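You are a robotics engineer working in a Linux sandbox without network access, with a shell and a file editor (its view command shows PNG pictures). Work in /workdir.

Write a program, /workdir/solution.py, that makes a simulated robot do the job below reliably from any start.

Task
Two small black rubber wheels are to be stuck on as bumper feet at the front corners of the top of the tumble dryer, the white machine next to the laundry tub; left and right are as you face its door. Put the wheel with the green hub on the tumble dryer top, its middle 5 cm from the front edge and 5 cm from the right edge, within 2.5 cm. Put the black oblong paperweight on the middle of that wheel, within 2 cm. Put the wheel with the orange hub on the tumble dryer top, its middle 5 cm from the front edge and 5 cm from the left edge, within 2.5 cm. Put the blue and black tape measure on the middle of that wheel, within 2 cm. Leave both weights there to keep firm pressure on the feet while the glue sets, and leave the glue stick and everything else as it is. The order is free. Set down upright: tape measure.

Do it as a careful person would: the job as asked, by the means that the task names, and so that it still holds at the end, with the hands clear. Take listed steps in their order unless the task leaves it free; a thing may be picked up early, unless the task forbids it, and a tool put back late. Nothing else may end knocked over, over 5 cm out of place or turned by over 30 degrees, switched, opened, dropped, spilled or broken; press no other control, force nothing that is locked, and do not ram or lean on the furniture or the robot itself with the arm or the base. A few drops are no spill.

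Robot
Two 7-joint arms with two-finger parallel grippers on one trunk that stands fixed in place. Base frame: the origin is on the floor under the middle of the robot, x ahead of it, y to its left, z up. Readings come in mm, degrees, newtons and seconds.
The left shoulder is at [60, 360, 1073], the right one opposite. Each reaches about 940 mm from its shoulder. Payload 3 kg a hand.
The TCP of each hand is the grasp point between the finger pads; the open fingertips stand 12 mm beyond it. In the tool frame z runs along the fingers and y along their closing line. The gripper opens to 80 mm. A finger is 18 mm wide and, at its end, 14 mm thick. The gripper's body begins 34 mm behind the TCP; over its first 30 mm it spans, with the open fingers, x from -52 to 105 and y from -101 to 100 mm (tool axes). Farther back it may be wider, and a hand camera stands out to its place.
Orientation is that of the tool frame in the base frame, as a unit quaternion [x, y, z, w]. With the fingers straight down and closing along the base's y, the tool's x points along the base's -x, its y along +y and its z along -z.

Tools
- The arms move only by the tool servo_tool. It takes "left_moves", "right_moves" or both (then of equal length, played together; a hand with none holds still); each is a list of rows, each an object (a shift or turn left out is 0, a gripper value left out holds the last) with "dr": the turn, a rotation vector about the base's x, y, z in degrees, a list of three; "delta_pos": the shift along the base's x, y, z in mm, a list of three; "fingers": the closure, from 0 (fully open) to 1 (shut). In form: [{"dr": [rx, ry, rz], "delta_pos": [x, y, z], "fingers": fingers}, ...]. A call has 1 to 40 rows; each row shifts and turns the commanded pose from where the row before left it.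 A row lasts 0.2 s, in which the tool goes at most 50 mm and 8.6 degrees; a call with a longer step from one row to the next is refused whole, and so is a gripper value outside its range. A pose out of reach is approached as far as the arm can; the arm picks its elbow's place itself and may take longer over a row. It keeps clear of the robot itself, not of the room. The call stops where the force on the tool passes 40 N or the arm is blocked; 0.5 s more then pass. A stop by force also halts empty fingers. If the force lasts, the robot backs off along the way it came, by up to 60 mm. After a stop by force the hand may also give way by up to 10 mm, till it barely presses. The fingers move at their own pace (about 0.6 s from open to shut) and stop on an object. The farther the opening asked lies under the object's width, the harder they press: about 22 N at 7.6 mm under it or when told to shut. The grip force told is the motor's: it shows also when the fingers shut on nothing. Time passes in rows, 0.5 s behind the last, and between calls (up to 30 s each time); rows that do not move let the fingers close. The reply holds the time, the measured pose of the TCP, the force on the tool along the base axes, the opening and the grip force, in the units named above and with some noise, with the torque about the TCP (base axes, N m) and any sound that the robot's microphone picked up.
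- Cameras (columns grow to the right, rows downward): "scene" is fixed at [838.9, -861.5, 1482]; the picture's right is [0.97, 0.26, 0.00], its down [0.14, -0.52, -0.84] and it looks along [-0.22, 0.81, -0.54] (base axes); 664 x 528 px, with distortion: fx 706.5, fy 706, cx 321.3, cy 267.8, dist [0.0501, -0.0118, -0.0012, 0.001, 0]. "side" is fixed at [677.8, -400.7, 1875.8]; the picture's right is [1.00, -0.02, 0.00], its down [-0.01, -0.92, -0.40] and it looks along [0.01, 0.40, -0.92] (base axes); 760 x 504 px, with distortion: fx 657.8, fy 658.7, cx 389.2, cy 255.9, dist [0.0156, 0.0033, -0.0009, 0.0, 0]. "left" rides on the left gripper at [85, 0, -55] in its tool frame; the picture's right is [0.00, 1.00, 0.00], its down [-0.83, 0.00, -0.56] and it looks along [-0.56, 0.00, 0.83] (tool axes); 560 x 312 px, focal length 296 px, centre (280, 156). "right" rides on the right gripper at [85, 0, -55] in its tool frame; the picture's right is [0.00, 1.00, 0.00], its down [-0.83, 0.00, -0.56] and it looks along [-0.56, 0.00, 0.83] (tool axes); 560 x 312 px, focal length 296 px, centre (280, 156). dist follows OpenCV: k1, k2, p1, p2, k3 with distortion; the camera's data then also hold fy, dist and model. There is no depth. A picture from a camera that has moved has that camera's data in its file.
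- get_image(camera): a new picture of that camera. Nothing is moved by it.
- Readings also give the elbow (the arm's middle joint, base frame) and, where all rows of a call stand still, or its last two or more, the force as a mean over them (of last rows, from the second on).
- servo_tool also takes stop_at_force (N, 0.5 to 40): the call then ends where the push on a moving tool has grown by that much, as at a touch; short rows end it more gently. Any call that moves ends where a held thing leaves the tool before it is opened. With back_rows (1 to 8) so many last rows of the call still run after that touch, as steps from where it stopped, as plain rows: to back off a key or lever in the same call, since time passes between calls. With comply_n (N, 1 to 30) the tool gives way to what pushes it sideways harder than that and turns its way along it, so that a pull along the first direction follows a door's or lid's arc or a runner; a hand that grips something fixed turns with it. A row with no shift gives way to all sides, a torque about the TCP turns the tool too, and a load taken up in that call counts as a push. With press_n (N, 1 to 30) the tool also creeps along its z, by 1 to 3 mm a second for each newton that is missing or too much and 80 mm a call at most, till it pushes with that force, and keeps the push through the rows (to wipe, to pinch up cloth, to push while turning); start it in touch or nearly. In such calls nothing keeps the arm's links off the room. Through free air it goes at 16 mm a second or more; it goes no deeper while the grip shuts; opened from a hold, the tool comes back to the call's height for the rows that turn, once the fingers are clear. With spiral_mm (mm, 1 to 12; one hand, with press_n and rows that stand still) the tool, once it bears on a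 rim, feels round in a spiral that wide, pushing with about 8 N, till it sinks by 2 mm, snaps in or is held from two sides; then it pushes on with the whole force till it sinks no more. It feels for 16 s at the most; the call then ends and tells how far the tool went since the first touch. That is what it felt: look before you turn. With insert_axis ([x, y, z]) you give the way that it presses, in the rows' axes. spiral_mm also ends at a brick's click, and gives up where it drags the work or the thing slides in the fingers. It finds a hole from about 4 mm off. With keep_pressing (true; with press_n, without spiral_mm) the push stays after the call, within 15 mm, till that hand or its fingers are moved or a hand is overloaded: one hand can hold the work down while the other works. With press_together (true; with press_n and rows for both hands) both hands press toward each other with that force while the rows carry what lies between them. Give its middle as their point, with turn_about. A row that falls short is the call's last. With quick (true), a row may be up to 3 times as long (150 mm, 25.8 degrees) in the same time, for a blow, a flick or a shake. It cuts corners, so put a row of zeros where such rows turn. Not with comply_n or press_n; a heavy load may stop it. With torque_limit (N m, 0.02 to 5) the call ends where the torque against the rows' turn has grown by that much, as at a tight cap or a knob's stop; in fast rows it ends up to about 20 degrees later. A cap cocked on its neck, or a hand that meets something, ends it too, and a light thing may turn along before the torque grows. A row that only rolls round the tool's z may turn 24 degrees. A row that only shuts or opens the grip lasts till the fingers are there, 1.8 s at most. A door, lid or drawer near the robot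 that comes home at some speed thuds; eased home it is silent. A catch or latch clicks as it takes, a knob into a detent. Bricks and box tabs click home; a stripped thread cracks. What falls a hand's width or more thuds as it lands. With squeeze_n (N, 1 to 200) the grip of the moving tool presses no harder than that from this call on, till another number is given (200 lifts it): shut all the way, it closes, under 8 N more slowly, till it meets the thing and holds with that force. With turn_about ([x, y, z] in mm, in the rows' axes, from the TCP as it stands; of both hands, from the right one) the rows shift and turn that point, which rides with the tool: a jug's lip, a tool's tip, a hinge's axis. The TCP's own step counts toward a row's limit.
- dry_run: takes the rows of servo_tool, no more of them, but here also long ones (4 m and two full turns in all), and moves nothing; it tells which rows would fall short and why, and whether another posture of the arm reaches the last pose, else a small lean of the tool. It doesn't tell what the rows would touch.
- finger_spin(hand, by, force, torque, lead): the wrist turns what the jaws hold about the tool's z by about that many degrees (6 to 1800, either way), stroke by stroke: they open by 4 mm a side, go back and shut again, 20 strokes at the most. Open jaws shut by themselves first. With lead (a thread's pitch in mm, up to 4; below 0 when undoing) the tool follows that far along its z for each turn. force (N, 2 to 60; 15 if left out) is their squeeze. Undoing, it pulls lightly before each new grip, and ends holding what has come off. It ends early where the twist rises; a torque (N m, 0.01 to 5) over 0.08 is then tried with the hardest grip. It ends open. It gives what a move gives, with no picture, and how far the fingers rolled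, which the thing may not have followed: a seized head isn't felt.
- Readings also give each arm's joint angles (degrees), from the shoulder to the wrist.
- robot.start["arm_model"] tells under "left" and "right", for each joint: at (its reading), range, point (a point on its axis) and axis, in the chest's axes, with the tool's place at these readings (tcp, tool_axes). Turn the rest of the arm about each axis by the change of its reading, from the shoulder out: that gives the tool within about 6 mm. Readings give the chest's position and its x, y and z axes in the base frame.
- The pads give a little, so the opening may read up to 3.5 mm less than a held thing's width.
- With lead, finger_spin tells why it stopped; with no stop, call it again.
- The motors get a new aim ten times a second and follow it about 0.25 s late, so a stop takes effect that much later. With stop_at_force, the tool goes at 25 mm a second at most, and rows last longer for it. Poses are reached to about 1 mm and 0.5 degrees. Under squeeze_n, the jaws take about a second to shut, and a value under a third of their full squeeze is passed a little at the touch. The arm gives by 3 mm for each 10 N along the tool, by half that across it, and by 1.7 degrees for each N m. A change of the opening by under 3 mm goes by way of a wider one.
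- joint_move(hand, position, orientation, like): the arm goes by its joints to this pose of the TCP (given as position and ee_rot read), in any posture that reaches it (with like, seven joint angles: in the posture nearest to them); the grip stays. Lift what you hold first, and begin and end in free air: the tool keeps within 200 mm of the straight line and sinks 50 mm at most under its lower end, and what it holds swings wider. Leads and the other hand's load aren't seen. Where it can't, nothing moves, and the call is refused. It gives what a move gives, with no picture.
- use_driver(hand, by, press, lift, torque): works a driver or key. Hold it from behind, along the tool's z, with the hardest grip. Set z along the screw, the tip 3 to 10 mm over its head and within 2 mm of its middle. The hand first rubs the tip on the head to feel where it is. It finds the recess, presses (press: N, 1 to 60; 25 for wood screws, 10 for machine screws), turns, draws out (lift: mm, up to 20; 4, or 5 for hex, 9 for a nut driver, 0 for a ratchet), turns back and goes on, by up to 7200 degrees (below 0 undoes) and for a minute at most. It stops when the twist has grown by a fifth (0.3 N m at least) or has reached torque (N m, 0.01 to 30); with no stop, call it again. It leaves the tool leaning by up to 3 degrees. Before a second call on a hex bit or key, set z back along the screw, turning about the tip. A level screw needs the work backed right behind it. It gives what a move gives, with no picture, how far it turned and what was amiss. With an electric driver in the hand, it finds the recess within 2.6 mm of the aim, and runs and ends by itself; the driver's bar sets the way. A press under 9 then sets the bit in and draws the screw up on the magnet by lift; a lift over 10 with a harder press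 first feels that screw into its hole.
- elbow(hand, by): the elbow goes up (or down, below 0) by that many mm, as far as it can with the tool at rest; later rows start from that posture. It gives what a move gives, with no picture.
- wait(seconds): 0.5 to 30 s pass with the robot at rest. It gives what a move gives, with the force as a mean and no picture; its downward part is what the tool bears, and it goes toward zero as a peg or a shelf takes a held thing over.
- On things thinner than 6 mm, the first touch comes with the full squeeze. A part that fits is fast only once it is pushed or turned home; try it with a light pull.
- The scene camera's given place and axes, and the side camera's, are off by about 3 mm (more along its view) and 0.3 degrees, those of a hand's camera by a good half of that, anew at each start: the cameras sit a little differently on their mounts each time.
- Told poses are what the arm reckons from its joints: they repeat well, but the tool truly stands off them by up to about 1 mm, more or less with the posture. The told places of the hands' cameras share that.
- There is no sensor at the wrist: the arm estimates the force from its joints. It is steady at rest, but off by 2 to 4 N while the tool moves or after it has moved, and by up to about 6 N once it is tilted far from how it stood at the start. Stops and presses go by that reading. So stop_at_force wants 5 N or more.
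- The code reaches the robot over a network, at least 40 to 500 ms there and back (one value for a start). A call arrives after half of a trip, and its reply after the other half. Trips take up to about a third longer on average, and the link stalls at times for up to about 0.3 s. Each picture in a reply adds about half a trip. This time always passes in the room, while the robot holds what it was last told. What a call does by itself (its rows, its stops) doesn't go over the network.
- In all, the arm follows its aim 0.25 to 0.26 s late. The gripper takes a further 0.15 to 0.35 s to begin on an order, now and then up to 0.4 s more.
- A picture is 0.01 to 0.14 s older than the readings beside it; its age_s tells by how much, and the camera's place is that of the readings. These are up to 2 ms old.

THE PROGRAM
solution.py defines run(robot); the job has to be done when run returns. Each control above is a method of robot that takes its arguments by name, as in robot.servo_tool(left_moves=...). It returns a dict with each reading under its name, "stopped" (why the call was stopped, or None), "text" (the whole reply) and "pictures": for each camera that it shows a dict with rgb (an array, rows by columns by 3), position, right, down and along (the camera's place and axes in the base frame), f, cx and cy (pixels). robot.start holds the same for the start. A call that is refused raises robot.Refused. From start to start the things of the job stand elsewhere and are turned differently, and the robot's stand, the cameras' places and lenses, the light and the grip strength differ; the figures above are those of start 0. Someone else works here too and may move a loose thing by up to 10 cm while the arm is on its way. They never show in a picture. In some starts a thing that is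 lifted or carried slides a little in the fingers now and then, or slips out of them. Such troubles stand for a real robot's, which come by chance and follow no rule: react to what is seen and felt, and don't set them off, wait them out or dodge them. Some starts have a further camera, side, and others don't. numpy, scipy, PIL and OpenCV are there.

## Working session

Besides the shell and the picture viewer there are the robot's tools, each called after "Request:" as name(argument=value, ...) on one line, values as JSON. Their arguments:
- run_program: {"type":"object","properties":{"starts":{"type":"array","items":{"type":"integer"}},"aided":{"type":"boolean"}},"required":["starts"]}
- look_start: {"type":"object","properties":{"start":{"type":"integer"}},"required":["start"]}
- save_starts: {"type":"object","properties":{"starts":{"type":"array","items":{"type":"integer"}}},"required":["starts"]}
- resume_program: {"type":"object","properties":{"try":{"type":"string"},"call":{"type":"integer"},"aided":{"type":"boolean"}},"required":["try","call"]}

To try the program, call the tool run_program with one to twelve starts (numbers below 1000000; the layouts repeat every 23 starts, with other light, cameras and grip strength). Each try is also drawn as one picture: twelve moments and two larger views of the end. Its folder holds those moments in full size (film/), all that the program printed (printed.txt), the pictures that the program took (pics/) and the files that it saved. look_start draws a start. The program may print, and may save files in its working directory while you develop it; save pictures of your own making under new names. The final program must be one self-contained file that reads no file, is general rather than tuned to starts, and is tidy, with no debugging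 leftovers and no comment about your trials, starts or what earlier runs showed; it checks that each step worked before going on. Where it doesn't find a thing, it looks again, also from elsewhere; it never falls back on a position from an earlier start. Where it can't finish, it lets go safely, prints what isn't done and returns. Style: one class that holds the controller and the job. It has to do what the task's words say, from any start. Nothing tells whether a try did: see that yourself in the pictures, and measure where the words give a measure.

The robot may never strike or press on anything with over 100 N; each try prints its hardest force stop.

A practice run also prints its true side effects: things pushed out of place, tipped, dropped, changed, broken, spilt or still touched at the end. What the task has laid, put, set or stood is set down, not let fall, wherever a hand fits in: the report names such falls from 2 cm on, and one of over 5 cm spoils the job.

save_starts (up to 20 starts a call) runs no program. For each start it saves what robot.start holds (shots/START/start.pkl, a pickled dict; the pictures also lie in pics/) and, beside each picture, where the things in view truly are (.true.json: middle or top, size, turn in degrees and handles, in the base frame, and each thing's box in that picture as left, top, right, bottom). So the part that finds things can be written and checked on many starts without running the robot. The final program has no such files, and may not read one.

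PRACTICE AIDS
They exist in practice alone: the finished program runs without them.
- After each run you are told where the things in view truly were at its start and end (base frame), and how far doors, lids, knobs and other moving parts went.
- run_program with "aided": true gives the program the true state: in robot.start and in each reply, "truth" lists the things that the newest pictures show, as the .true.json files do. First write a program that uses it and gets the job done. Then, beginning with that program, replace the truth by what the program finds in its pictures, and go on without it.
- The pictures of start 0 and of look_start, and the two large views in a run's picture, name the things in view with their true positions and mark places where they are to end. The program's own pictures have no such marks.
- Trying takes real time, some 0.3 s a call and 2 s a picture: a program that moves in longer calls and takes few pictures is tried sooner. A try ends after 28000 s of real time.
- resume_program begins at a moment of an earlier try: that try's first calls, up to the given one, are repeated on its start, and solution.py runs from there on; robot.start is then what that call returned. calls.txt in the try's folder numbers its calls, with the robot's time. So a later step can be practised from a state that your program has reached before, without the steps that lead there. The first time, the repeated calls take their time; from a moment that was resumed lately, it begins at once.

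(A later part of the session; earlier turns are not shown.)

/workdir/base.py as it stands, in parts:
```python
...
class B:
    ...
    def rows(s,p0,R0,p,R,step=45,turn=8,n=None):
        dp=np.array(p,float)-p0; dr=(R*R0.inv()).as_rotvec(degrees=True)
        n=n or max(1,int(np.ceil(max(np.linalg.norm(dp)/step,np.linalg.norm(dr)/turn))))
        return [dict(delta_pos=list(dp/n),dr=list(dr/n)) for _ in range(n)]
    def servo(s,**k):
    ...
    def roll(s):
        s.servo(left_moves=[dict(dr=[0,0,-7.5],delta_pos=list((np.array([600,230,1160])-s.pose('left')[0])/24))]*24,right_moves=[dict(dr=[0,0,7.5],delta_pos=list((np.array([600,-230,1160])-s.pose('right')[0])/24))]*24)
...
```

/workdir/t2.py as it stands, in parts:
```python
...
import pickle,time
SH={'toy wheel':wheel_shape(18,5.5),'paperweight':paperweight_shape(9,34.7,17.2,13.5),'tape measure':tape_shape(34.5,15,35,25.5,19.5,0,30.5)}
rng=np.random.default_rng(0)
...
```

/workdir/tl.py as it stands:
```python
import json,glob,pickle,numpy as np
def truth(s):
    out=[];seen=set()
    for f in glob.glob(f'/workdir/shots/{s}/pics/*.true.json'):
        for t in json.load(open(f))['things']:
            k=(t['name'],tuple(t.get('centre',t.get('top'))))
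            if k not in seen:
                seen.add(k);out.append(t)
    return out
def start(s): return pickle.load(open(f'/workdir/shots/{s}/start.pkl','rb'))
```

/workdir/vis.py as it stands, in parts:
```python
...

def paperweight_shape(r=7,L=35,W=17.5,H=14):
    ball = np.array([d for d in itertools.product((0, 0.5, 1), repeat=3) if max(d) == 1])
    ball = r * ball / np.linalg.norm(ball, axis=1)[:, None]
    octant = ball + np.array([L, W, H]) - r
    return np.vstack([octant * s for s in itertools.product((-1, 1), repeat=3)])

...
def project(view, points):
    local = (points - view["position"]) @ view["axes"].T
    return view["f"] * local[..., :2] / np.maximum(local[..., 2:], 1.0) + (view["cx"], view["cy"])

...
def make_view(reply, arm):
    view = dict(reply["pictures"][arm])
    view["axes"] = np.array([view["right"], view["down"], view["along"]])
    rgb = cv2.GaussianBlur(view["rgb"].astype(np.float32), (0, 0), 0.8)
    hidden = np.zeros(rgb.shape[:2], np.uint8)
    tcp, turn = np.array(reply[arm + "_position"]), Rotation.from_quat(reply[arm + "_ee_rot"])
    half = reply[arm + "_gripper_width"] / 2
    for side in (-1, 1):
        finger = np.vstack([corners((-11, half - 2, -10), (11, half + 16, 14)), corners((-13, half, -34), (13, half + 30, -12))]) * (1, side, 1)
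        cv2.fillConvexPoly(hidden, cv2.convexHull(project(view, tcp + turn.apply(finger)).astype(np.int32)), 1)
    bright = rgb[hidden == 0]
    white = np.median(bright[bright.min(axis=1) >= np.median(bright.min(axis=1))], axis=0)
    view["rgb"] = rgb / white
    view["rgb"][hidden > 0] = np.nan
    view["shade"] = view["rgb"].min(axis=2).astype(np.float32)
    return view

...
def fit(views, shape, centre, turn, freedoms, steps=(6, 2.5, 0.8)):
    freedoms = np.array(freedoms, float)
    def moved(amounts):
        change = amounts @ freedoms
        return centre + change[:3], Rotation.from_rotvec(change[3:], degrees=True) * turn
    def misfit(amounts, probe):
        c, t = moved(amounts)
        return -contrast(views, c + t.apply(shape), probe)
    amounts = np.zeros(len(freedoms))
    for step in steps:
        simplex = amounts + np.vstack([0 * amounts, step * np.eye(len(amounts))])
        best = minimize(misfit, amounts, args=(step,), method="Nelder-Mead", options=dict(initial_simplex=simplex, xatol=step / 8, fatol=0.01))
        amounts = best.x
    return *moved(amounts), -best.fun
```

```bash
cd /workdir && cat > core.py <<'EOF'
"""Puts two bumper feet on the front corners of a tumble dryer's top and weighs them down.

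Lengths are in mm, angles in degrees, all in the base frame. A hand's pose is (x, y, z, yaw, tilt):
the fingers close level, their camera faces along the yaw and they lean that way by the tilt.
"""
import itertools
from types import SimpleNamespace

import cv2
import numpy as np
from scipy.optimize import minimize
from scipy.spatial.transform import Rotation

GREEN, ORANGE, PAPERWEIGHT, TAPE = "green wheel", "orange wheel", "paperweight", "tape measure"
WHEELS = {"right": GREEN, "left": ORANGE}
WEIGHTS = {"right": PAPERWEIGHT, "left": TAPE}
SIZES = {GREEN: (36, 36, 12), ORANGE: (36, 36, 12), PAPERWEIGHT: (70, 35, 28), TAPE: (72, 32, 67)}
SIDES = {"left": 1, "right": -1}
INSET = 50  # from a wheel's middle to the two edges of its corner
WHEEL_HEIGHT = 12
CARRY = 40  # a carried thing's height over the top
HOVER = 110  # distance along the fingers from which a grip is approached
TOUCH = 7  # force in N that counts as contact
UP = np.array([0.0, 0.0, 1.0, 0.0, 0.0])

# Viewpoints of the left hand, mirrored for the right one. The hands rest at REST.
REST = (600, 330, 1200, 0, 32)
VIEWPOINTS = ((720, 140, 1200, 0, 48), (610, 140, 1220, 0, 36), REST)
SPARE_VIEWPOINTS = ((560, 200, 1300, 0, 42), (740, 300, 1180, 0, 42), REST)

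# Grid on which the pictures are laid over each other.
CELL = 3
GRID = np.stack(np.meshgrid(np.arange(400, 1250, CELL), np.arange(-600, 600, CELL), indexing="ij"), axis=-1)


def heading(yaw):
    yaw = np.radians(yaw)
    return np.stack([np.cos(yaw), np.sin(yaw)], axis=-1)


def at_height(places, z):
    return np.concatenate([places, np.full(np.shape(places)[:-1] + (1,), z)], axis=-1)


def spin(yaw):
    cos, sin = heading(yaw)
    return np.array([[cos, -sin, 0], [sin, cos, 0], [0, 0, 1]])


def orientation(poses):
    yaw, tilt = np.asarray(poses, float).T[3:]
    return Rotation.from_euler("ZYX", np.stack([yaw, -tilt, 0 * yaw + 180], axis=-1), degrees=True)


def backed_off(pose, distance):
    return pose - distance * np.r_[orientation(pose).apply([0, 0, 1]), 0, 0]


def apart(first, second):
    return float(np.linalg.norm(first[:2] - second[:2]))


def box_points(low, high, spacing=14):
    axes = [np.linspace(a, b, int(abs(b - a) / spacing) + 2) for a, b in zip(low, high)]
    points = np.array(list(itertools.product(*axes)))
    return points[((points == low) | (points == high)).any(axis=1)]


def project(view, points):
    local = (points - view.position) @ view.axes.T
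    return view.focal * local[..., :2] / np.maximum(local[..., 2:], 1.0) + view.centre


def sample(image, pixels):
    flat = pixels.reshape(-1, pixels.shape[-2], 2).astype(np.float32)
    values = cv2.remap(image, flat, None, cv2.INTER_LINEAR, borderValue=(np.nan,) * 3)
    return values.reshape(pixels.shape[:-1] + image.shape[2:])


def known_mean(values, axis=None, least=1):
    return np.nansum(values, axis=axis) / np.maximum(np.isfinite(values).sum(axis=axis), least)


def hull_points(name):
    """Points whose convex hull is a thing's dark body, about its middle."""
    circle = heading(np.arange(0, 360, 18))
    if name == PAPERWEIGHT:
        ball = np.array([way for way in itertools.product((0, 0.5, 1), repeat=3) if max(way) == 1])
        corner = 9 * ball / np.linalg.norm(ball, axis=1, keepdims=True) + (24.7, 7.4, 4.2)
        return np.vstack([corner * signs for signs in itertools.product((-1, 1), repeat=3)])
    if name == TAPE:
        case = np.vstack([35 * circle, [(35, -29), (-35, -29), (32, -33.5), (-32, -33.5)]])
        layers = ((case, 14.5), (case, -14.5), (25.3 * circle, 19.5), (25.3 * circle, -19.5))
        return np.array([(x, y, z) for profile, y in layers for x, z in profile])
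    return np.vstack([at_height(17.8 * circle, z) for z in (-5.2, 5.2)])


HULLS = {name: hull_points(name) for name in SIZES}
FINGER = np.vstack([box_points((-10, 0, -12), (10, 15, 12)), box_points((-11, 0, -34), (11, 27, -18))])
HAND = np.vstack([
    box_points((-26, -101, -100), (26, 101, -34)),
    box_points((-52, -16, -80), (-30, 16, -42)),
    box_points((30, -18, -90), (105, 18, -34)),
    box_points((-45, -45, -240), (45, 45, -110), 24),
])


class BumperFeetJob:
    def __init__(self, robot):
        self.robot = robot
        self.reading = robot.start
        chest, axes = np.array(robot.start["chest position"]), np.array(robot.start["chest axes"])
        self.shoulders = {arm: chest + robot.start["arm_model"][arm]["point"][1] @ axes for arm in SIDES}
        self.level = None  # height of the dryer's top
        self.top = None  # its edges, each as a point and an outward direction
        self.things = {}  # wheels and weights as last seen
        self.fixtures = []  # what else stands on the top
        self.failed_grips = []
        self.carrying = None

    # ---------------------------------------------------------------- arms

    def pose(self, arm):
        yaw, pitch, _ = Rotation.from_quat(self.reading[arm + "_ee_rot"]).as_euler("ZYX", degrees=True)
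        yaw = SIDES[arm] * ((SIDES[arm] * yaw + 120) % 360 - 120)
        return np.r_[self.reading[arm + "_position"], yaw, -pitch]

    def width(self, arm):
        return self.reading[arm + "_gripper_width"]

    def rows(self, arm, target, count):
        poses = np.linspace(self.pose(arm), target, count + 1)
        turns = [Rotation.from_quat(self.reading[arm + "_ee_rot"]), *orientation(poses[1:])]
        return [
            {"delta_pos": shift.tolist(), "dr": (after * before.inv()).as_rotvec(degrees=True).tolist()}
            for shift, before, after in zip(np.diff(poses[:, :3], axis=0), turns, turns[1:])
        ]

    def move(self, targets, step=45, **options):
        """Moves each named hand straight to its pose; tells whether all of them got there."""
        ways = [target - self.pose(arm) for arm, target in targets.items()]
        count = 1 + int(max(max(np.linalg.norm(way[:3]) / step, np.linalg.norm(way[3:]) / 7) for way in ways))
        rows = {arm + "_moves": self.rows(arm, target, count) for arm, target in targets.items()}
        for first in range(0, count, 40):
            self.reading = self.robot.servo_tool(**{key: row[first:first + 40] for key, row in rows.items()}, **options)
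            if self.reading["stopped"]:
                return False
        return all(np.abs(self.pose(arm) - target).max() < 5 for arm, target in targets.items())

    def lower(self, arm, height):
        """Lowers the hand gently towards that height; tells whether it touched something."""
        target = self.pose(arm)
        target[2] = height
        self.move({arm: target}, step=2, stop_at_force=TOUCH)
        return bool(self.reading["stopped"])

    def set_fingers(self, arm, width):
        self.reading = self.robot.servo_tool(**{arm + "_moves": [{"fingers": 1 - width / 80}]})

    def station(self, arm, viewpoint):
        return np.array(viewpoint, float) * (1, SIDES[arm], 1, SIDES[arm], 1)

    def withdraw(self, arm):
        """Takes an empty hand back along its fingers, clear of the things, and on to its rest."""
        pose = self.pose(arm)
        if self.level is not None and pose[2] < self.level + HOVER:
            self.move({arm: backed_off(pose, HOVER)}, step=20)
        self.move({arm: self.station(arm, REST)})
        self.set_fingers(arm, 80)

    # -------------------------------------------------------------- seeing

    def look(self, arm):
        """A hand camera's picture, white-balanced, with the fingers masked out and its colours sorted."""
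        picture = self.robot.get_image(camera=arm)["pictures"][arm]
        view = SimpleNamespace(
            position=np.array(picture["position"]), focal=picture["f"], centre=(picture["cx"], picture["cy"]),
            axes=np.array([picture["right"], picture["down"], picture["along"]]),
        )
        rgb = cv2.GaussianBlur(picture["rgb"].astype(np.float32), (0, 0), 0.8)
        hidden = np.zeros(rgb.shape[:2], np.uint8)
        pose = self.pose(arm)
        for side in (-1, 1):
            finger = (1.15 * FINGER + (0, self.width(arm) / 2 - 2, 0)) * (1, side, 1)
            pixels = project(view, pose[:3] + orientation(pose).apply(finger))
            cv2.fillConvexPoly(hidden, cv2.convexHull(pixels.astype(np.int32)), 1)
        shown = rgb[hidden == 0]
        rgb /= np.median(shown[shown.min(axis=1) >= np.median(shown.min(axis=1))], axis=0) + 1
        red, green, blue = np.moveaxis(rgb, 2, 0)
        shade = rgb.min(axis=2)
        ground = cv2.morphologyEx(shade, cv2.MORPH_CLOSE, np.ones((81, 81), np.uint8))
        layers = {
            "shade": shade,
            "dark": shade < 0.55 * ground,
            "blue": (blue > 1.4 * red + 0.04) & (blue > 1.2 * green),
            "teal": (np.minimum(green, blue) > 1.4 * red + 0.04) & (abs(green - blue) < 0.14 * green),
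            GREEN: (green > 1.25 * red + 0.03) & (green > 1.2 * blue + 0.02),
            ORANGE: (red > 1.3 * green + 0.03) & (green > 1.15 * blue),
        }
        view.layers = {key: np.where(hidden, np.nan, layer).astype(np.float32) for key, layer in layers.items()}
        view.tint = np.where(hidden[..., None], np.nan, np.log(rgb + 0.05)).astype(np.float32)
        return view

    def look_around(self, viewpoints):
        views = []
        for viewpoint in viewpoints:
            self.move({arm: self.station(arm, viewpoint) for arm in SIDES})
            views += [self.look(arm) for arm in SIDES]
        return views

    def hub_ray(self, view, name):
        """Direction from the camera to the largest round patch of a hub's colour with a tyre round it."""
        mask = (view.layers[name] > 0.5).astype(np.uint8)
        _, _, stats, middles = cv2.connectedComponentsWithStats(mask)
        for k in 1 + np.argsort(-stats[1:, cv2.CC_STAT_AREA])[:12]:
            _, _, wide, high, area = stats[k]
            tyre = middles[k] + 0.72 * heading(np.arange(0, 360, 15)) * (wide, high)
            if area > max(25, 0.5 * max(wide, high) ** 2) and np.nansum(sample(view.layers["dark"], tyre)) > 19:
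                ray = np.r_[(middles[k] - view.centre) / view.focal, 1] @ view.axes
                return ray / np.linalg.norm(ray)
        return None

    def triangulate_hubs(self, views):
        """Where the rays to each hub cross, for every pair of views that agree."""
        crossings = []
        for name in WHEELS.values():
            rays = [(view.position, ray) for view in views if (ray := self.hub_ray(view, name)) is not None]
            for (first, u), (second, v) in itertools.combinations(rays, 2):
                a, b = np.linalg.lstsq(np.c_[u, -v], second - first, rcond=None)[0]
                if u @ v < 0.96 and np.linalg.norm(first + a * u - second - b * v) < 12:
                    crossings.append(first + a * u)
        return np.array(crossings)

    def find_edge(self, views, origin, yaws, span):
        """The first straight break in the top's colour on the way out from origin: a point and its direction."""
        ways, distances = heading(yaws), np.arange(10, 520, 2)
        lines = distances[:, None, None] * ways[:, None, None] + np.linspace(*span, 40)[:, None] * heading(yaws + 90)[:, None, None]
        breaks = []
        for view in views:
            pixels = project(view, at_height(origin + lines, self.level))
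            tint, dark = sample(view.tint, pixels), sample(view.layers["dark"], pixels)
            breaks.append(np.where(dark[:, :-4] < 0.5, abs(tint[:, 4:] - tint[:, :-4]).max(axis=-1), np.nan))
        breaks = known_mean(np.minimum(breaks, 0.4), axis=0)
        straight = ((breaks > 0.06).mean(axis=-1) > 0.6).any(axis=0)
        if not straight.any():
            return None
        first = straight.argmax()
        strength = cv2.GaussianBlur(breaks.mean(axis=-1), (5, 1), 0)[:, first:first + 9]
        k, n = np.unravel_index(strength.argmax(), strength.shape)
        return SimpleNamespace(point=origin + distances[first + n + 2] * ways[k], yaw=yaws[k], out=ways[k])

    def measure_top(self, views):
        """Finds the top's height from the hubs, then its front and side edges; tells whether that worked."""
        hubs = self.triangulate_hubs(views)
        if not len(hubs):
            return False
        self.level = np.median(hubs[:, 2]) - WHEEL_HEIGHT
        front = self.find_edge(views, hubs[:, :2].mean(axis=0), 180 + np.arange(-20, 21, 2.0), (-130, 130))
        if front is None:
            return False
        fine = front.yaw + np.arange(-3, 3.1, 0.5)
        sides = {side: self.find_edge(views, front.point - 120 * front.out, fine - 90 * sign, (-100, 100))
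                 for side, sign in SIDES.items()}
        if None in sides.values():
            return False
        half = apart(sides["left"].point, sides["right"].point) / 2
        middle = (sides["left"].point + sides["right"].point) / 2
        front = self.find_edge(views, middle, fine, (20 - half, half - 20))
        if front is not None and 200 < half < 400:
            self.top = {"front": front, **sides}
        return self.top is not None

    def place_on_top(self, side, from_front, from_side):
        edges = (self.top["front"], self.top[side])
        limits = [edge.out @ edge.point - inset for edge, inset in zip(edges, (from_front, from_side))]
        return np.linalg.solve([edge.out for edge in edges], limits)

    def inset(self, places):
        """How far inside the top's edges these places lie."""
        return np.min([(edge.point - places) @ edge.out for edge in self.top.values()], axis=0)

    def overlay(self, views, layer, height):
        """For each grid cell at that height over the top, the share of the views that show the layer there."""
        points = at_height(GRID, self.level + height)
        shares = known_mean([sample(view.layers[layer], project(view, points)) for view in views], axis=0)
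        return np.where(self.inset(GRID) > -15, shares, 0).astype(np.float32)

    def peaks(self, shares, size, least, most):
        shares = cv2.blur(shares, (size // CELL | 1,) * 2)
        places = []
        while shares.max() > least and len(places) < most:
            places.append(GRID.reshape(-1, 2)[shares.argmax()].astype(float))
            shares[np.linalg.norm(GRID - places[-1], axis=-1) < 24] = 0
        return places

    def find_fixtures(self, views):
        """The glue stick, by its teal cap, and the blue drawer cabinet, as boxes to keep clear of."""
        front = self.top["front"]
        caps = self.peaks(self.overlay(views, "teal", 80), 18, 0.3, 1)
        fixtures = [SimpleNamespace(centre=np.r_[cap, self.level + 50], yaw=0, size=np.array([36, 36, 104])) for cap in caps]
        blue = cv2.morphologyEx((self.overlay(views, "blue", 0) > 0.6).astype(np.uint8), cv2.MORPH_CLOSE, np.ones((5, 5)))
        _, labels, stats, _ = cv2.connectedComponentsWithStats(blue)
        for k in 1 + np.flatnonzero(stats[1:, cv2.CC_STAT_HEIGHT:cv2.CC_STAT_HEIGHT + 1].size and stats[1:, cv2.CC_STAT_WIDTH] * CELL > 110):
            turn = spin(front.yaw + 180)[:2, :2]
            depth, across = (GRID[labels == k] @ turn).T
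            near = np.percentile(depth, 1)
            foot = across[depth < near + 25]
            low, high = np.array([near - 15, foot.min() - 60]), np.array([near + 300, foot.max() + 8])
            fixtures.append(SimpleNamespace(
                centre=np.r_[turn @ (low + high) / 2, self.level + 160], yaw=front.yaw, size=np.r_[high - low, 320]))
        return fixtures

    def thing(self, name, place, yaw=0.0, lying=False, lift=0.0):
        size = np.array(SIZES[name], float)[[0, 2, 1] if lying else [0, 1, 2]]
        centre = np.r_[place[:2], self.level + lift + size[2] / 2]
        return SimpleNamespace(name=name, centre=centre, yaw=yaw, lying=lying, lift=lift, size=size, score=0.0)

    def outline(self, view, thing, change=(0, 0, 0, 0), count=80):
        """Pixels evenly round a thing's silhouette, shifted and turned by change, with their outward normals."""
        body = HULLS[thing.name][:, [0, 2, 1] if thing.lying else [0, 1, 2]]
        points = thing.centre + change[:3] + body @ spin(thing.yaw + change[3]).T
        hull = cv2.convexHull(project(view, points).astype(np.float32))[:, 0]
        steps = np.roll(hull, -1, axis=0) - hull
        lengths = np.linalg.norm(steps, axis=1) + 1e-6
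        ends = np.cumsum(lengths)
        along = (np.arange(count) + 0.5) / count * ends[-1]
        k = np.searchsorted(ends, along)
        tangents = steps[k] / lengths[k, None]
        return hull[k] + tangents * (along - ends[k] + lengths[k])[:, None], tangents[:, ::-1] * (1, -1)

    def contrast(self, views, thing, change=(0, 0, 0, 0), probe=1.5):
        """How well the pictures go from dark to light across the thing's silhouette, from -1 to 1."""
        rises = []
        for view in views:
            rim, outward = self.outline(view, thing, change)
            reach = max(1.5, probe * view.focal / np.linalg.norm(thing.centre - view.position))
            probes = rim + np.array([-reach, reach, reach + 3])[:, None, None] * outward
            inside, outside, beyond = sample(view.layers["shade"], probes)
            rises.append(1.5 * (outside - inside) / (np.maximum(outside, beyond) + 0.1))
        return known_mean(np.tanh(rises), least=40)

    def fit(self, views, thing, free="xyt", probes=(6, 2.5, 0.8)):
        """The thing, shifted along x, y, z and turned (t), as far as these are free, to match the pictures."""
        freedoms = np.eye(4)[["xyzt".index(letter) for letter in free]]
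        amounts = np.zeros(len(free))
        for probe in probes:
            simplex = amounts + np.vstack([0 * amounts, probe * np.eye(len(free))])
            best = minimize(
                lambda trial: -self.contrast(views, thing, trial @ freedoms, probe), amounts, method="Nelder-Mead",
                options={"initial_simplex": simplex, "xatol": probe / 8, "fatol": 0.01},
            )
            amounts = best.x
        change = amounts @ freedoms
        return SimpleNamespace(**{**vars(thing), "centre": thing.centre + change[:3], "yaw": thing.yaw + change[3], "score": -best.fun})

    def share_inside(self, views, thing, layer):
        values = []
        for view in views:
            rim, _ = self.outline(view, thing)
            middle = rim.mean(axis=0)
            values.append(sample(view.layers[layer], middle + np.linspace(0.3, 0.9, 7)[:, None, None] * (rim - middle)))
        return known_mean(values)

    def find_wheel(self, views, name):
        seeds = self.peaks(self.overlay(views, name, WHEEL_HEIGHT), 15, 0.2, 3)
        wheels = [self.fit(views, self.thing(name, seed), "xy", (2.5, 0.8)) for seed in seeds]
        return max((wheel for wheel in wheels if wheel.score > 0.3), key=lambda wheel: wheel.score, default=None)

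    def find_weight(self, views, name):
        guesses = []
        for seed in self.peaks(self.overlay(views, "dark", SIZES[name][2] / 2), 36, 0.45, 14):
            for lying in (False, True):
                turned = [self.thing(name, seed, yaw, lying) for yaw in range(0, 360 if lying and name == TAPE else 180, 20)]
                if (self.share_inside(views, turned[0], "blue") > 0.03) == (name == TAPE):
                    guesses += [(self.contrast(views, guess, probe=8), guess) for guess in turned]
        guesses.sort(key=lambda pair: -pair[0])
        weights = []
        for lying, most in ((False, 4), (True, 2)):
            for guess in [guess for _, guess in guesses if guess.lying == lying][:most]:
                weights.append(self.fit(views, guess, "xyzt"))
        weights = [
            weight for weight in weights
            if weight.score > 0.3 and (self.share_inside(views, weight, "blue") > 0.03) == (name == TAPE)
        ]
        return max(weights, key=lambda weight: weight.score - 0.03 * weight.lying, default=None)
EOF
cat > off.py <<'EOF'
import pickle,sys,time,importlib,numpy as np,cv2
import core
from core import *
from tl import truth,start
class Fake:
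    def __init__(s): s.start=start(0)
    def get_image(s,camera): return s.reply
def load(s):
    L=pickle.load(open(f'runs/007_start{s}/survey.pkl','rb'))
    r=Fake();j=BumperFeetJob(r);views=[]
    for a,rep in L:
        r.reply=rep;j.reading=rep;v=j.look(a);v.rgb=rep['pictures'][a]['rgb'];views.append(v)
    return j,views
def tr(s):
    T=truth(s%23);d={}
    w=sorted([t for t in T if t['name']=='toy wheel'],key=lambda t:t['centre'][1]);d[GREEN]=w[0];d[ORANGE]=w[1]
    for t in T:
        if t['name'] in(PAPERWEIGHT,TAPE,'glue stick','tumble dryer top'): d[t['name']]=t
    return d
if __name__=='__main__':
  np.set_printoptions(precision=1,suppress=True)
  for s in (2,4,9,14,17,18,21,35,53,56):
    j,views=load(s);d=tr(s);c=np.array(d['tumble dryer top']['top'])
    t=time.time();ok=j.measure_top(views)
    print(s,ok,'level %.1f'%j.level,'t %.1f'%(time.time()-t),end=' ')
    if not ok: print();continue
    print([j.place_on_top(sd,50,50)-c[:2]-(-233,250*sg) for sd,sg in SIDES.items()],[e.yaw for e in j.top.values()])
    for f in j.find_fixtures(views): print('    fix',f.centre-c,f.size, (f.centre-c)[0]-f.size[0]/2,(f.centre-c)[1]+f.size[1]/2)
    for n in SIZES:
        t=time.time();th=(j.find_wheel if 'wheel' in n else j.find_weight)(views,n)
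        print('   ',n,None if th is None else (th.centre-d[n]['centre'],round(th.yaw),th.lying,round(th.score,2),round(float(j.share_inside(views,th,'blue')),3)),'t %.1f'%(time.time()-t))
EOF
python3 off.py 2>&1 | sed 's/np.float64//g; s/array//g'
```

```text
2 True level 853.0 t 0.4 [([-1.9, -2.1]), ([-1.9,  2.5])] [(180.0), (90.0), (269.5)]
    fix [151.  -1.  53.] [ 36  36 104] 133.0 17.0
    fix [ 257.5 -183.   163. ] [315.  98. 320.] 100.0 -134.00000000000003
    green wheel (([ 1.3, -0.4,  3. ]), 0, False, (0.69), 0.0) t 0.0
    orange wheel (([ 1. , -1.1,  3. ]), 0, False, (0.7), 0.0) t 0.0
    paperweight (([0.9, 1.3, 3.8]), 0, False, (0.64), 0.0) t 0.5
    tape measure (([ 2.1, -0.2, -2.1]), 180, False, (0.64), 0.183) t 0.5
4 True level 849.5 t 0.3 [([-1.6,  3.5]), ([-1.6,  2.9])] [(180.0), (89.5), (270.0)]
    fix [156.    2.   49.5] [ 36  36 104] 138.0 20.0
    fix [ 265.5 -171.   159.5] [315.  74. 320.] 108.0 -134.00000000000006
    green wheel (([ 3.3,  1.6, -0.5]), 0, False, (0.59), 0.0) t 0.0
    orange wheel (([ 1.6,  2. , -0.5]), 0, False, (0.57), 0.0) t 0.0
    paperweight (([ 2.5,  1.7, -0.6]), 180, False, (0.62), 0.0) t 0.4
    tape measure (([ 4.8,  5.2, -6.8]), 180, False, (0.52), 0.205) t 0.4
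9 True level 852.6 t 0.3 [([-0.9, -1.3]), ([-0.9,  6.7])] [(180.0), (89.5), (269.5)]
    fix [117.    1.   52.6] [ 36  36 104] 99.0 19.0
    fix [ 259.7 -172.   162.6] [315.  74. 320.] 102.24000000000001 -135.00000000000006
    green wheel (([1.1, 2.4, 2.6]), 0, False, (0.71), 0.0) t 0.0
    orange wheel (([1.8, 1.6, 2.6]), 0, False, (0.69), 0.0) t 0.0
    paperweight (([ 1.3,  1. , -0.6]), 181, False, (0.64), 0.0) t 0.5
    tape measure (([ 0.9, -0.2,  3.3]), 0, False, (0.52), 0.181) t 0.5
Traceback (most recent call last):
  File "/workdir/off.py", line 25, in <module>
    print(s,ok,'level %.1f'%j.level,'t %.1f'%(time.time()-t),end=' ')
               ~~~~~~~~~~~~^~~~~~~~
TypeError: must be real number, not NoneType
```

```bash
cd /workdir && cat > d1.py <<'EOF'
from off import *
for s in (2,4,9,14,17,18,21,35,53,56):
    j,views=load(s)
    print(s,end=' ')
    for name in (GREEN,ORANGE):
      for view in views:
        mask = (view.layers[name] > 0.5).astype(np.uint8)
        _, _, stats, middles = cv2.connectedComponentsWithStats(mask)
        o=[]
        for k in 1 + np.argsort(-stats[1:, cv2.CC_STAT_AREA])[:3]:
            _, _, wide, high, area = stats[k]
            if area>25: o.append((int(area),int(wide),int(high),[int(np.nansum(sample(view.layers['dark'],middles[k] + q * heading(np.arange(0, 360, 15)) * (wide, high)))) for q in (.55,.62,.72)]))
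        print('  ',name[0],o,end='')
    print()
EOF
python3 d1.py
```

```text
2    g [(167, 14, 14, [24, 24, 23])]   g [(168, 15, 15, [24, 24, 17])]   g [(170, 15, 14, [24, 24, 22])]   g [(160, 15, 14, [24, 24, 21])]   o [(200, 16, 16, [24, 24, 13]), (35, 9, 5, [24, 24, 23])]   o [(206, 16, 17, [24, 21, 10])]   o [(206, 16, 16, [24, 24, 21]), (34, 8, 6, [24, 24, 23])]   o [(214, 17, 16, [24, 21, 14])]
4    g [(161, 14, 14, [24, 24, 23])]   g [(158, 15, 14, [24, 24, 21])]   g []   g [(158, 15, 14, [24, 24, 23])]   o [(193, 16, 15, [24, 24, 18]), (34, 8, 5, [24, 24, 24])]   o [(200, 16, 16, [24, 23, 12])]   o [(218, 16, 17, [24, 24, 23]), (37, 7, 6, [24, 24, 24])]   o [(90, 15, 12, [9, 7, 5])]
9    g [(159, 15, 14, [24, 24, 21])]   g [(150, 14, 14, [24, 24, 24])]   g [(102, 14, 13, [14, 10, 7])]   g [(151, 14, 13, [24, 24, 24])]   o [(199, 16, 16, [24, 24, 16]), (38, 10, 6, [24, 24, 23])]   o [(203, 16, 16, [24, 23, 14])]   o [(232, 17, 17, [24, 24, 18]), (35, 8, 5, [24, 24, 23])]   o []
14    g [(178, 15, 15, [24, 24, 17])]   g [(164, 15, 14, [24, 24, 20])]   g []   g [(162, 14, 15, [24, 24, 23])]   o [(223, 17, 16, [24, 22, 8]), (28, 7, 5, [24, 24, 24])]   o [(197, 16, 16, [24, 23, 12])]   o [(241, 17, 18, [24, 23, 12]), (30, 7, 5, [24, 24, 24])]   o [(43, 14, 4, [17, 14, 11])]
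17    g [(167, 15, 15, [24, 24, 20])]   g [(147, 14, 14, [24, 24, 24])]   g []   g [(114, 13, 12, [23, 22, 23])]   o [(183, 15, 15, [24, 24, 22]), (59, 5, 12, [13, 10, 7]), (46, 10, 6, [23, 22, 18])]   o [(181, 15, 16, [24, 24, 17])]   o [(214, 16, 16, [21, 19, 18]), (36, 9, 5, [24, 24, 23]), (28, 4, 13, [17, 15, 12])]   o []
18    g [(164, 14, 15, [24, 24, 19])]   g [(170, 15, 15, [24, 24, 18])]   g [(128, 13, 13, [24, 24, 24])]   g [(138, 14, 13, [24, 24, 24])]   o [(195, 16, 16, [24, 23, 11]), (49, 11, 6, [24, 24, 23])]   o [(200, 16, 16, [24, 23, 11])]   o [(199, 16, 16, [24, 23, 13]), (45, 11, 5, [24, 24, 24]), (30, 3, 13, [22, 20, 14])]   o [(200, 16, 16, [24, 23, 14])]
21    g [(157, 14, 14, [24, 24, 24])]   g [(166, 15, 14, [24, 24, 20])]   g []   g [(164, 15, 14, [24, 24, 23])]   o [(188, 16, 15, [24, 24, 19]), (38, 10, 6, [24, 24, 23]), (32, 6, 16, [12, 10, 9])]   o [(205, 16, 16, [24, 23, 11])]   o [(207, 16, 16, [24, 24, 23]), (40, 8, 20, [11, 9, 8]), (40, 8, 6, [24, 24, 24])]   o []
35    g [(161, 14, 14, [24, 24, 23])]   g [(155, 15, 14, [24, 24, 21])]   g []   g [(131, 14, 12, [23, 23, 24])]   o [(184, 15, 16, [24, 24, 19]), (38, 8, 6, [24, 24, 24])]   o [(189, 15, 15, [24, 24, 20])]   o [(218, 16, 17, [24, 24, 23]), (42, 9, 6, [24, 24, 22])]   o []
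53    g [(157, 14, 14, [24, 24, 24])]   g [(147, 14, 13, [24, 24, 24])]   g []   g [(136, 13, 13, [24, 24, 24])]   o [(178, 15, 15, [24, 24, 21]), (51, 11, 6, [23, 22, 22])]   o [(175, 15, 15, [24, 24, 20])]   o [(37, 10, 5, [24, 24, 22]), (34, 6, 9, [14, 13, 10])]   o [(149, 13, 16, [17, 18, 17])]
56    g [(167, 14, 15, [24, 24, 22])]   g [(93, 11, 10, [23, 22, 23])]   g []   g []   o [(180, 16, 15, [24, 24, 17]), (36, 9, 5, [24, 24, 24])]   o [(166, 15, 14, [24, 24, 22])]   o [(43, 9, 6, [24, 24, 23])]   o []
```

```bash
cd /workdir && sed -i 's/middles\[k\] + 0.72 \* heading/middles[k] + 0.6 * heading/; s/area > max(25, 0.5 \* max(wide, high) \*\* 2)/area > max(50, 0.55 * max(wide, high) ** 2)/' core.py && python3 off.py 2>&1 | sed 's/np.float64//g; s/array//g; s/000000000[0-9]*//g'
```

```text
2 True level 851.4 t 0.4 [([-3.3, -2.9]), ([-3.3,  1.8])] [(180.0), (90.0), (269.5)]
    fix [151.   -1.   51.4] [ 36  36 104] 133.0 17.0
    fix [ 254.5 -256.5  161.4] [315. 239. 320.] 97.0 -137.
    green wheel (([ 1.6, -0.5,  1.4]), 0, False, (0.7), 0.0) t 0.0
    orange wheel (([ 1.3, -0.8,  1.4]), 0, False, (0.72), 0.0) t 0.0
    paperweight (([0.9, 1.3, 3.8]), 0, False, (0.64), 0.0) t 0.5
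    tape measure (([ 2.1, -0.2, -2.1]), 0, False, (0.64), 0.183) t 0.4
4 True level 848.7 t 0.3 [([-0.6,  3. ]), ([-5. ,  1.1])] [(179.5), (89.5), (271.0)]
    fix [156.    2.   48.7] [ 36  36 104] 138.0 20.0
    fix [ 265.8 -172.2  158.7] [315.   74.2 320. ] 108.29572275875336 -135.0378233214071
    green wheel (([ 3.5,  1.5, -1.3]), 0, False, (0.6), 0.0) t 0.0
    orange wheel (([ 2. ,  1.9, -1.3]), 0, False, (0.58), 0.0) t 0.0
    paperweight (([ 2.5,  1.7, -0.7]), 0, False, (0.62), 0.0) t 0.5
    tape measure (([ 4.8,  5.2, -6.9]), 180, False, (0.52), 0.205) t 0.5
9 True level 853.3 t 0.3 [([-0.3, -1.1]), ([-0.3,  6.3])] [(180.0), (89.5), (270.0)]
    fix [117.    1.   53.3] [ 36  36 104] 99.0 19.0
    fix [ 260.3 -172.   163.3] [315.  74. 320.] 102.77999999999997 -135.
    green wheel (([1.1, 2.4, 3.3]), 0, False, (0.7), 0.0) t 0.0
    orange wheel (([1.7, 1.6, 3.3]), 0, False, (0.69), 0.0) t 0.0
    paperweight (([ 1.4,  0.8, -0.8]), 180, False, (0.64), 0.0) t 0.5
    tape measure (([ 0.9, -0.2,  3.4]), 0, False, (0.52), 0.181) t 0.5
14 True level 856.7 t 0.3 [([-0.8, -7.1]), ([-0.8,  5.7])] [(180.0), (89.5), (270.5)]
    fix [162.   -1.   56.7] [ 36  36 104] 144.0 17.0
    fix [ 262.3 -171.   166.7] [315.  74. 320.] 104.78999999999996 -134.
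    green wheel (([ 0.5, -0.4,  6.7]), 0, False, (0.6), 0.0) t 0.0
    orange wheel (([-0.4, -1.7,  6.7]), 0, False, (0.62), 0.0) t 0.0
    paperweight (([-0.1,  0.6,  6.6]), 0, False, (0.6), 0.0) t 0.5
    tape measure (([-0.9, -1.5,  3.5]), -1, False, (0.51), 0.218) t 0.4
17 True level 852.4 t 0.3 [([-3.9,  1.8]), ([-8.2,  3.2])] [(179.5), (90.0), (270.5)]
    fix [35.   1.  52.4] [ 36  36 104] 17.0 19.0
    fix [ 254.8 -252.6  162.4] [315.  233.2 320. ] 97.32172907592167 -136.03235002526785
    green wheel (([0. , 1.6, 2.4]), 0, False, (0.71), 0.0) t 0.0
    orange wheel (([0.7, 2.4, 2.4]), 0, False, (0.71), 0.0) t 0.0
    paperweight (([0. , 1.1, 2.6]), 180, False, (0.66), 0.0) t 0.5
    tape measure (([-0.2,  1.7,  4. ]), 0, False, (0.67), 0.2) t 0.4
18 True level 853.0 t 0.3 [([-4.7, -3.7]), ([-4.7,  6.3])] [(180.0), (90.0), (270.0)]
    fix [ 254.5 -249.5  163. ] [315. 233. 320.] 97. -133.
    green wheel (([-1.7,  1.2,  3. ]), 0, False, (0.65), 0.0) t 0.0
    orange wheel (([-1.3,  0.1,  3. ]), 0, False, (0.64), 0.0) t 0.0
    paperweight (([-0.2,  2.2,  2.5]), 0, False, (0.56), 0.0) t 0.5
    tape measure (([-0.4, -0.6,  1.5]), 181, False, (0.51), 0.209) t 0.5
21 True level 851.8 t 0.3 [([-2.1, -1.9]), ([-2.1,  4.7])] [(180.0), (90.0), (269.5)]
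    fix [115.    1.   51.8] [ 36  36 104] 97.0 19.0
    fix [ 257.5 -185.5  161.8] [315. 101. 320.] 100.0 -135.
    green wheel (([1.3, 1.6, 1.8]), 0, False, (0.65), 0.0) t 0.0
    orange wheel (([2.4, 1.3, 1.8]), 0, False, (0.69), 0.0) t 0.0
    paperweight (([1.2, 1.3, 1.7]), 180, False, (0.65), 0.0) t 0.5
    tape measure (([2.1, 0.6, 0.5]), -1, False, (0.64), 0.109) t 0.4
35 True level 851.9 t 0.3 [([-1.8, -1.3]), ([-1.8,  2.1])] [(180.0), (89.5), (270.0)]
    fix [108.    1.   51.9] [ 36  36 104] 90.0 19.0
    fix [ 262.5 -175.   161.9] [315.  74. 320.] 105.0 -138.
    green wheel (([1.4, 0. , 1.9]), 0, False, (0.7), 0.0) t 0.0
    orange wheel (([1.7, 0.3, 1.9]), 0, False, (0.69), 0.0) t 0.0
    paperweight (([1.6, 0.1, 2.5]), 0, False, (0.65), 0.0) t 0.4
    tape measure None t 0.4
53 True level 851.0 t 0.3 [([-8.6, -0.8]), ([-8.6,  2.6])] [(180.0), (90.0), (270.5)]
    fix [ 8.  0. 51.] [ 36  36 104] -10.0 18.0
    fix [ 255.2 -252.5  161. ] [315. 233. 320.] 97.7 -136.0
    green wheel (([-1.3,  0.7,  1. ]), 0, False, (0.71), 0.0) t 0.0
    orange wheel (([-1.1,  1.1,  1. ]), 0, False, (0.69), 0.0) t 0.0
    paperweight (([-0.5, -0.5, -1. ]), 0, False, (0.63), 0.0) t 0.5
    tape measure (([-1.4,  0.8,  1.4]), -1, False, (0.63), 0.18) t 0.4
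56 False level 846.6 t 0.3 
```

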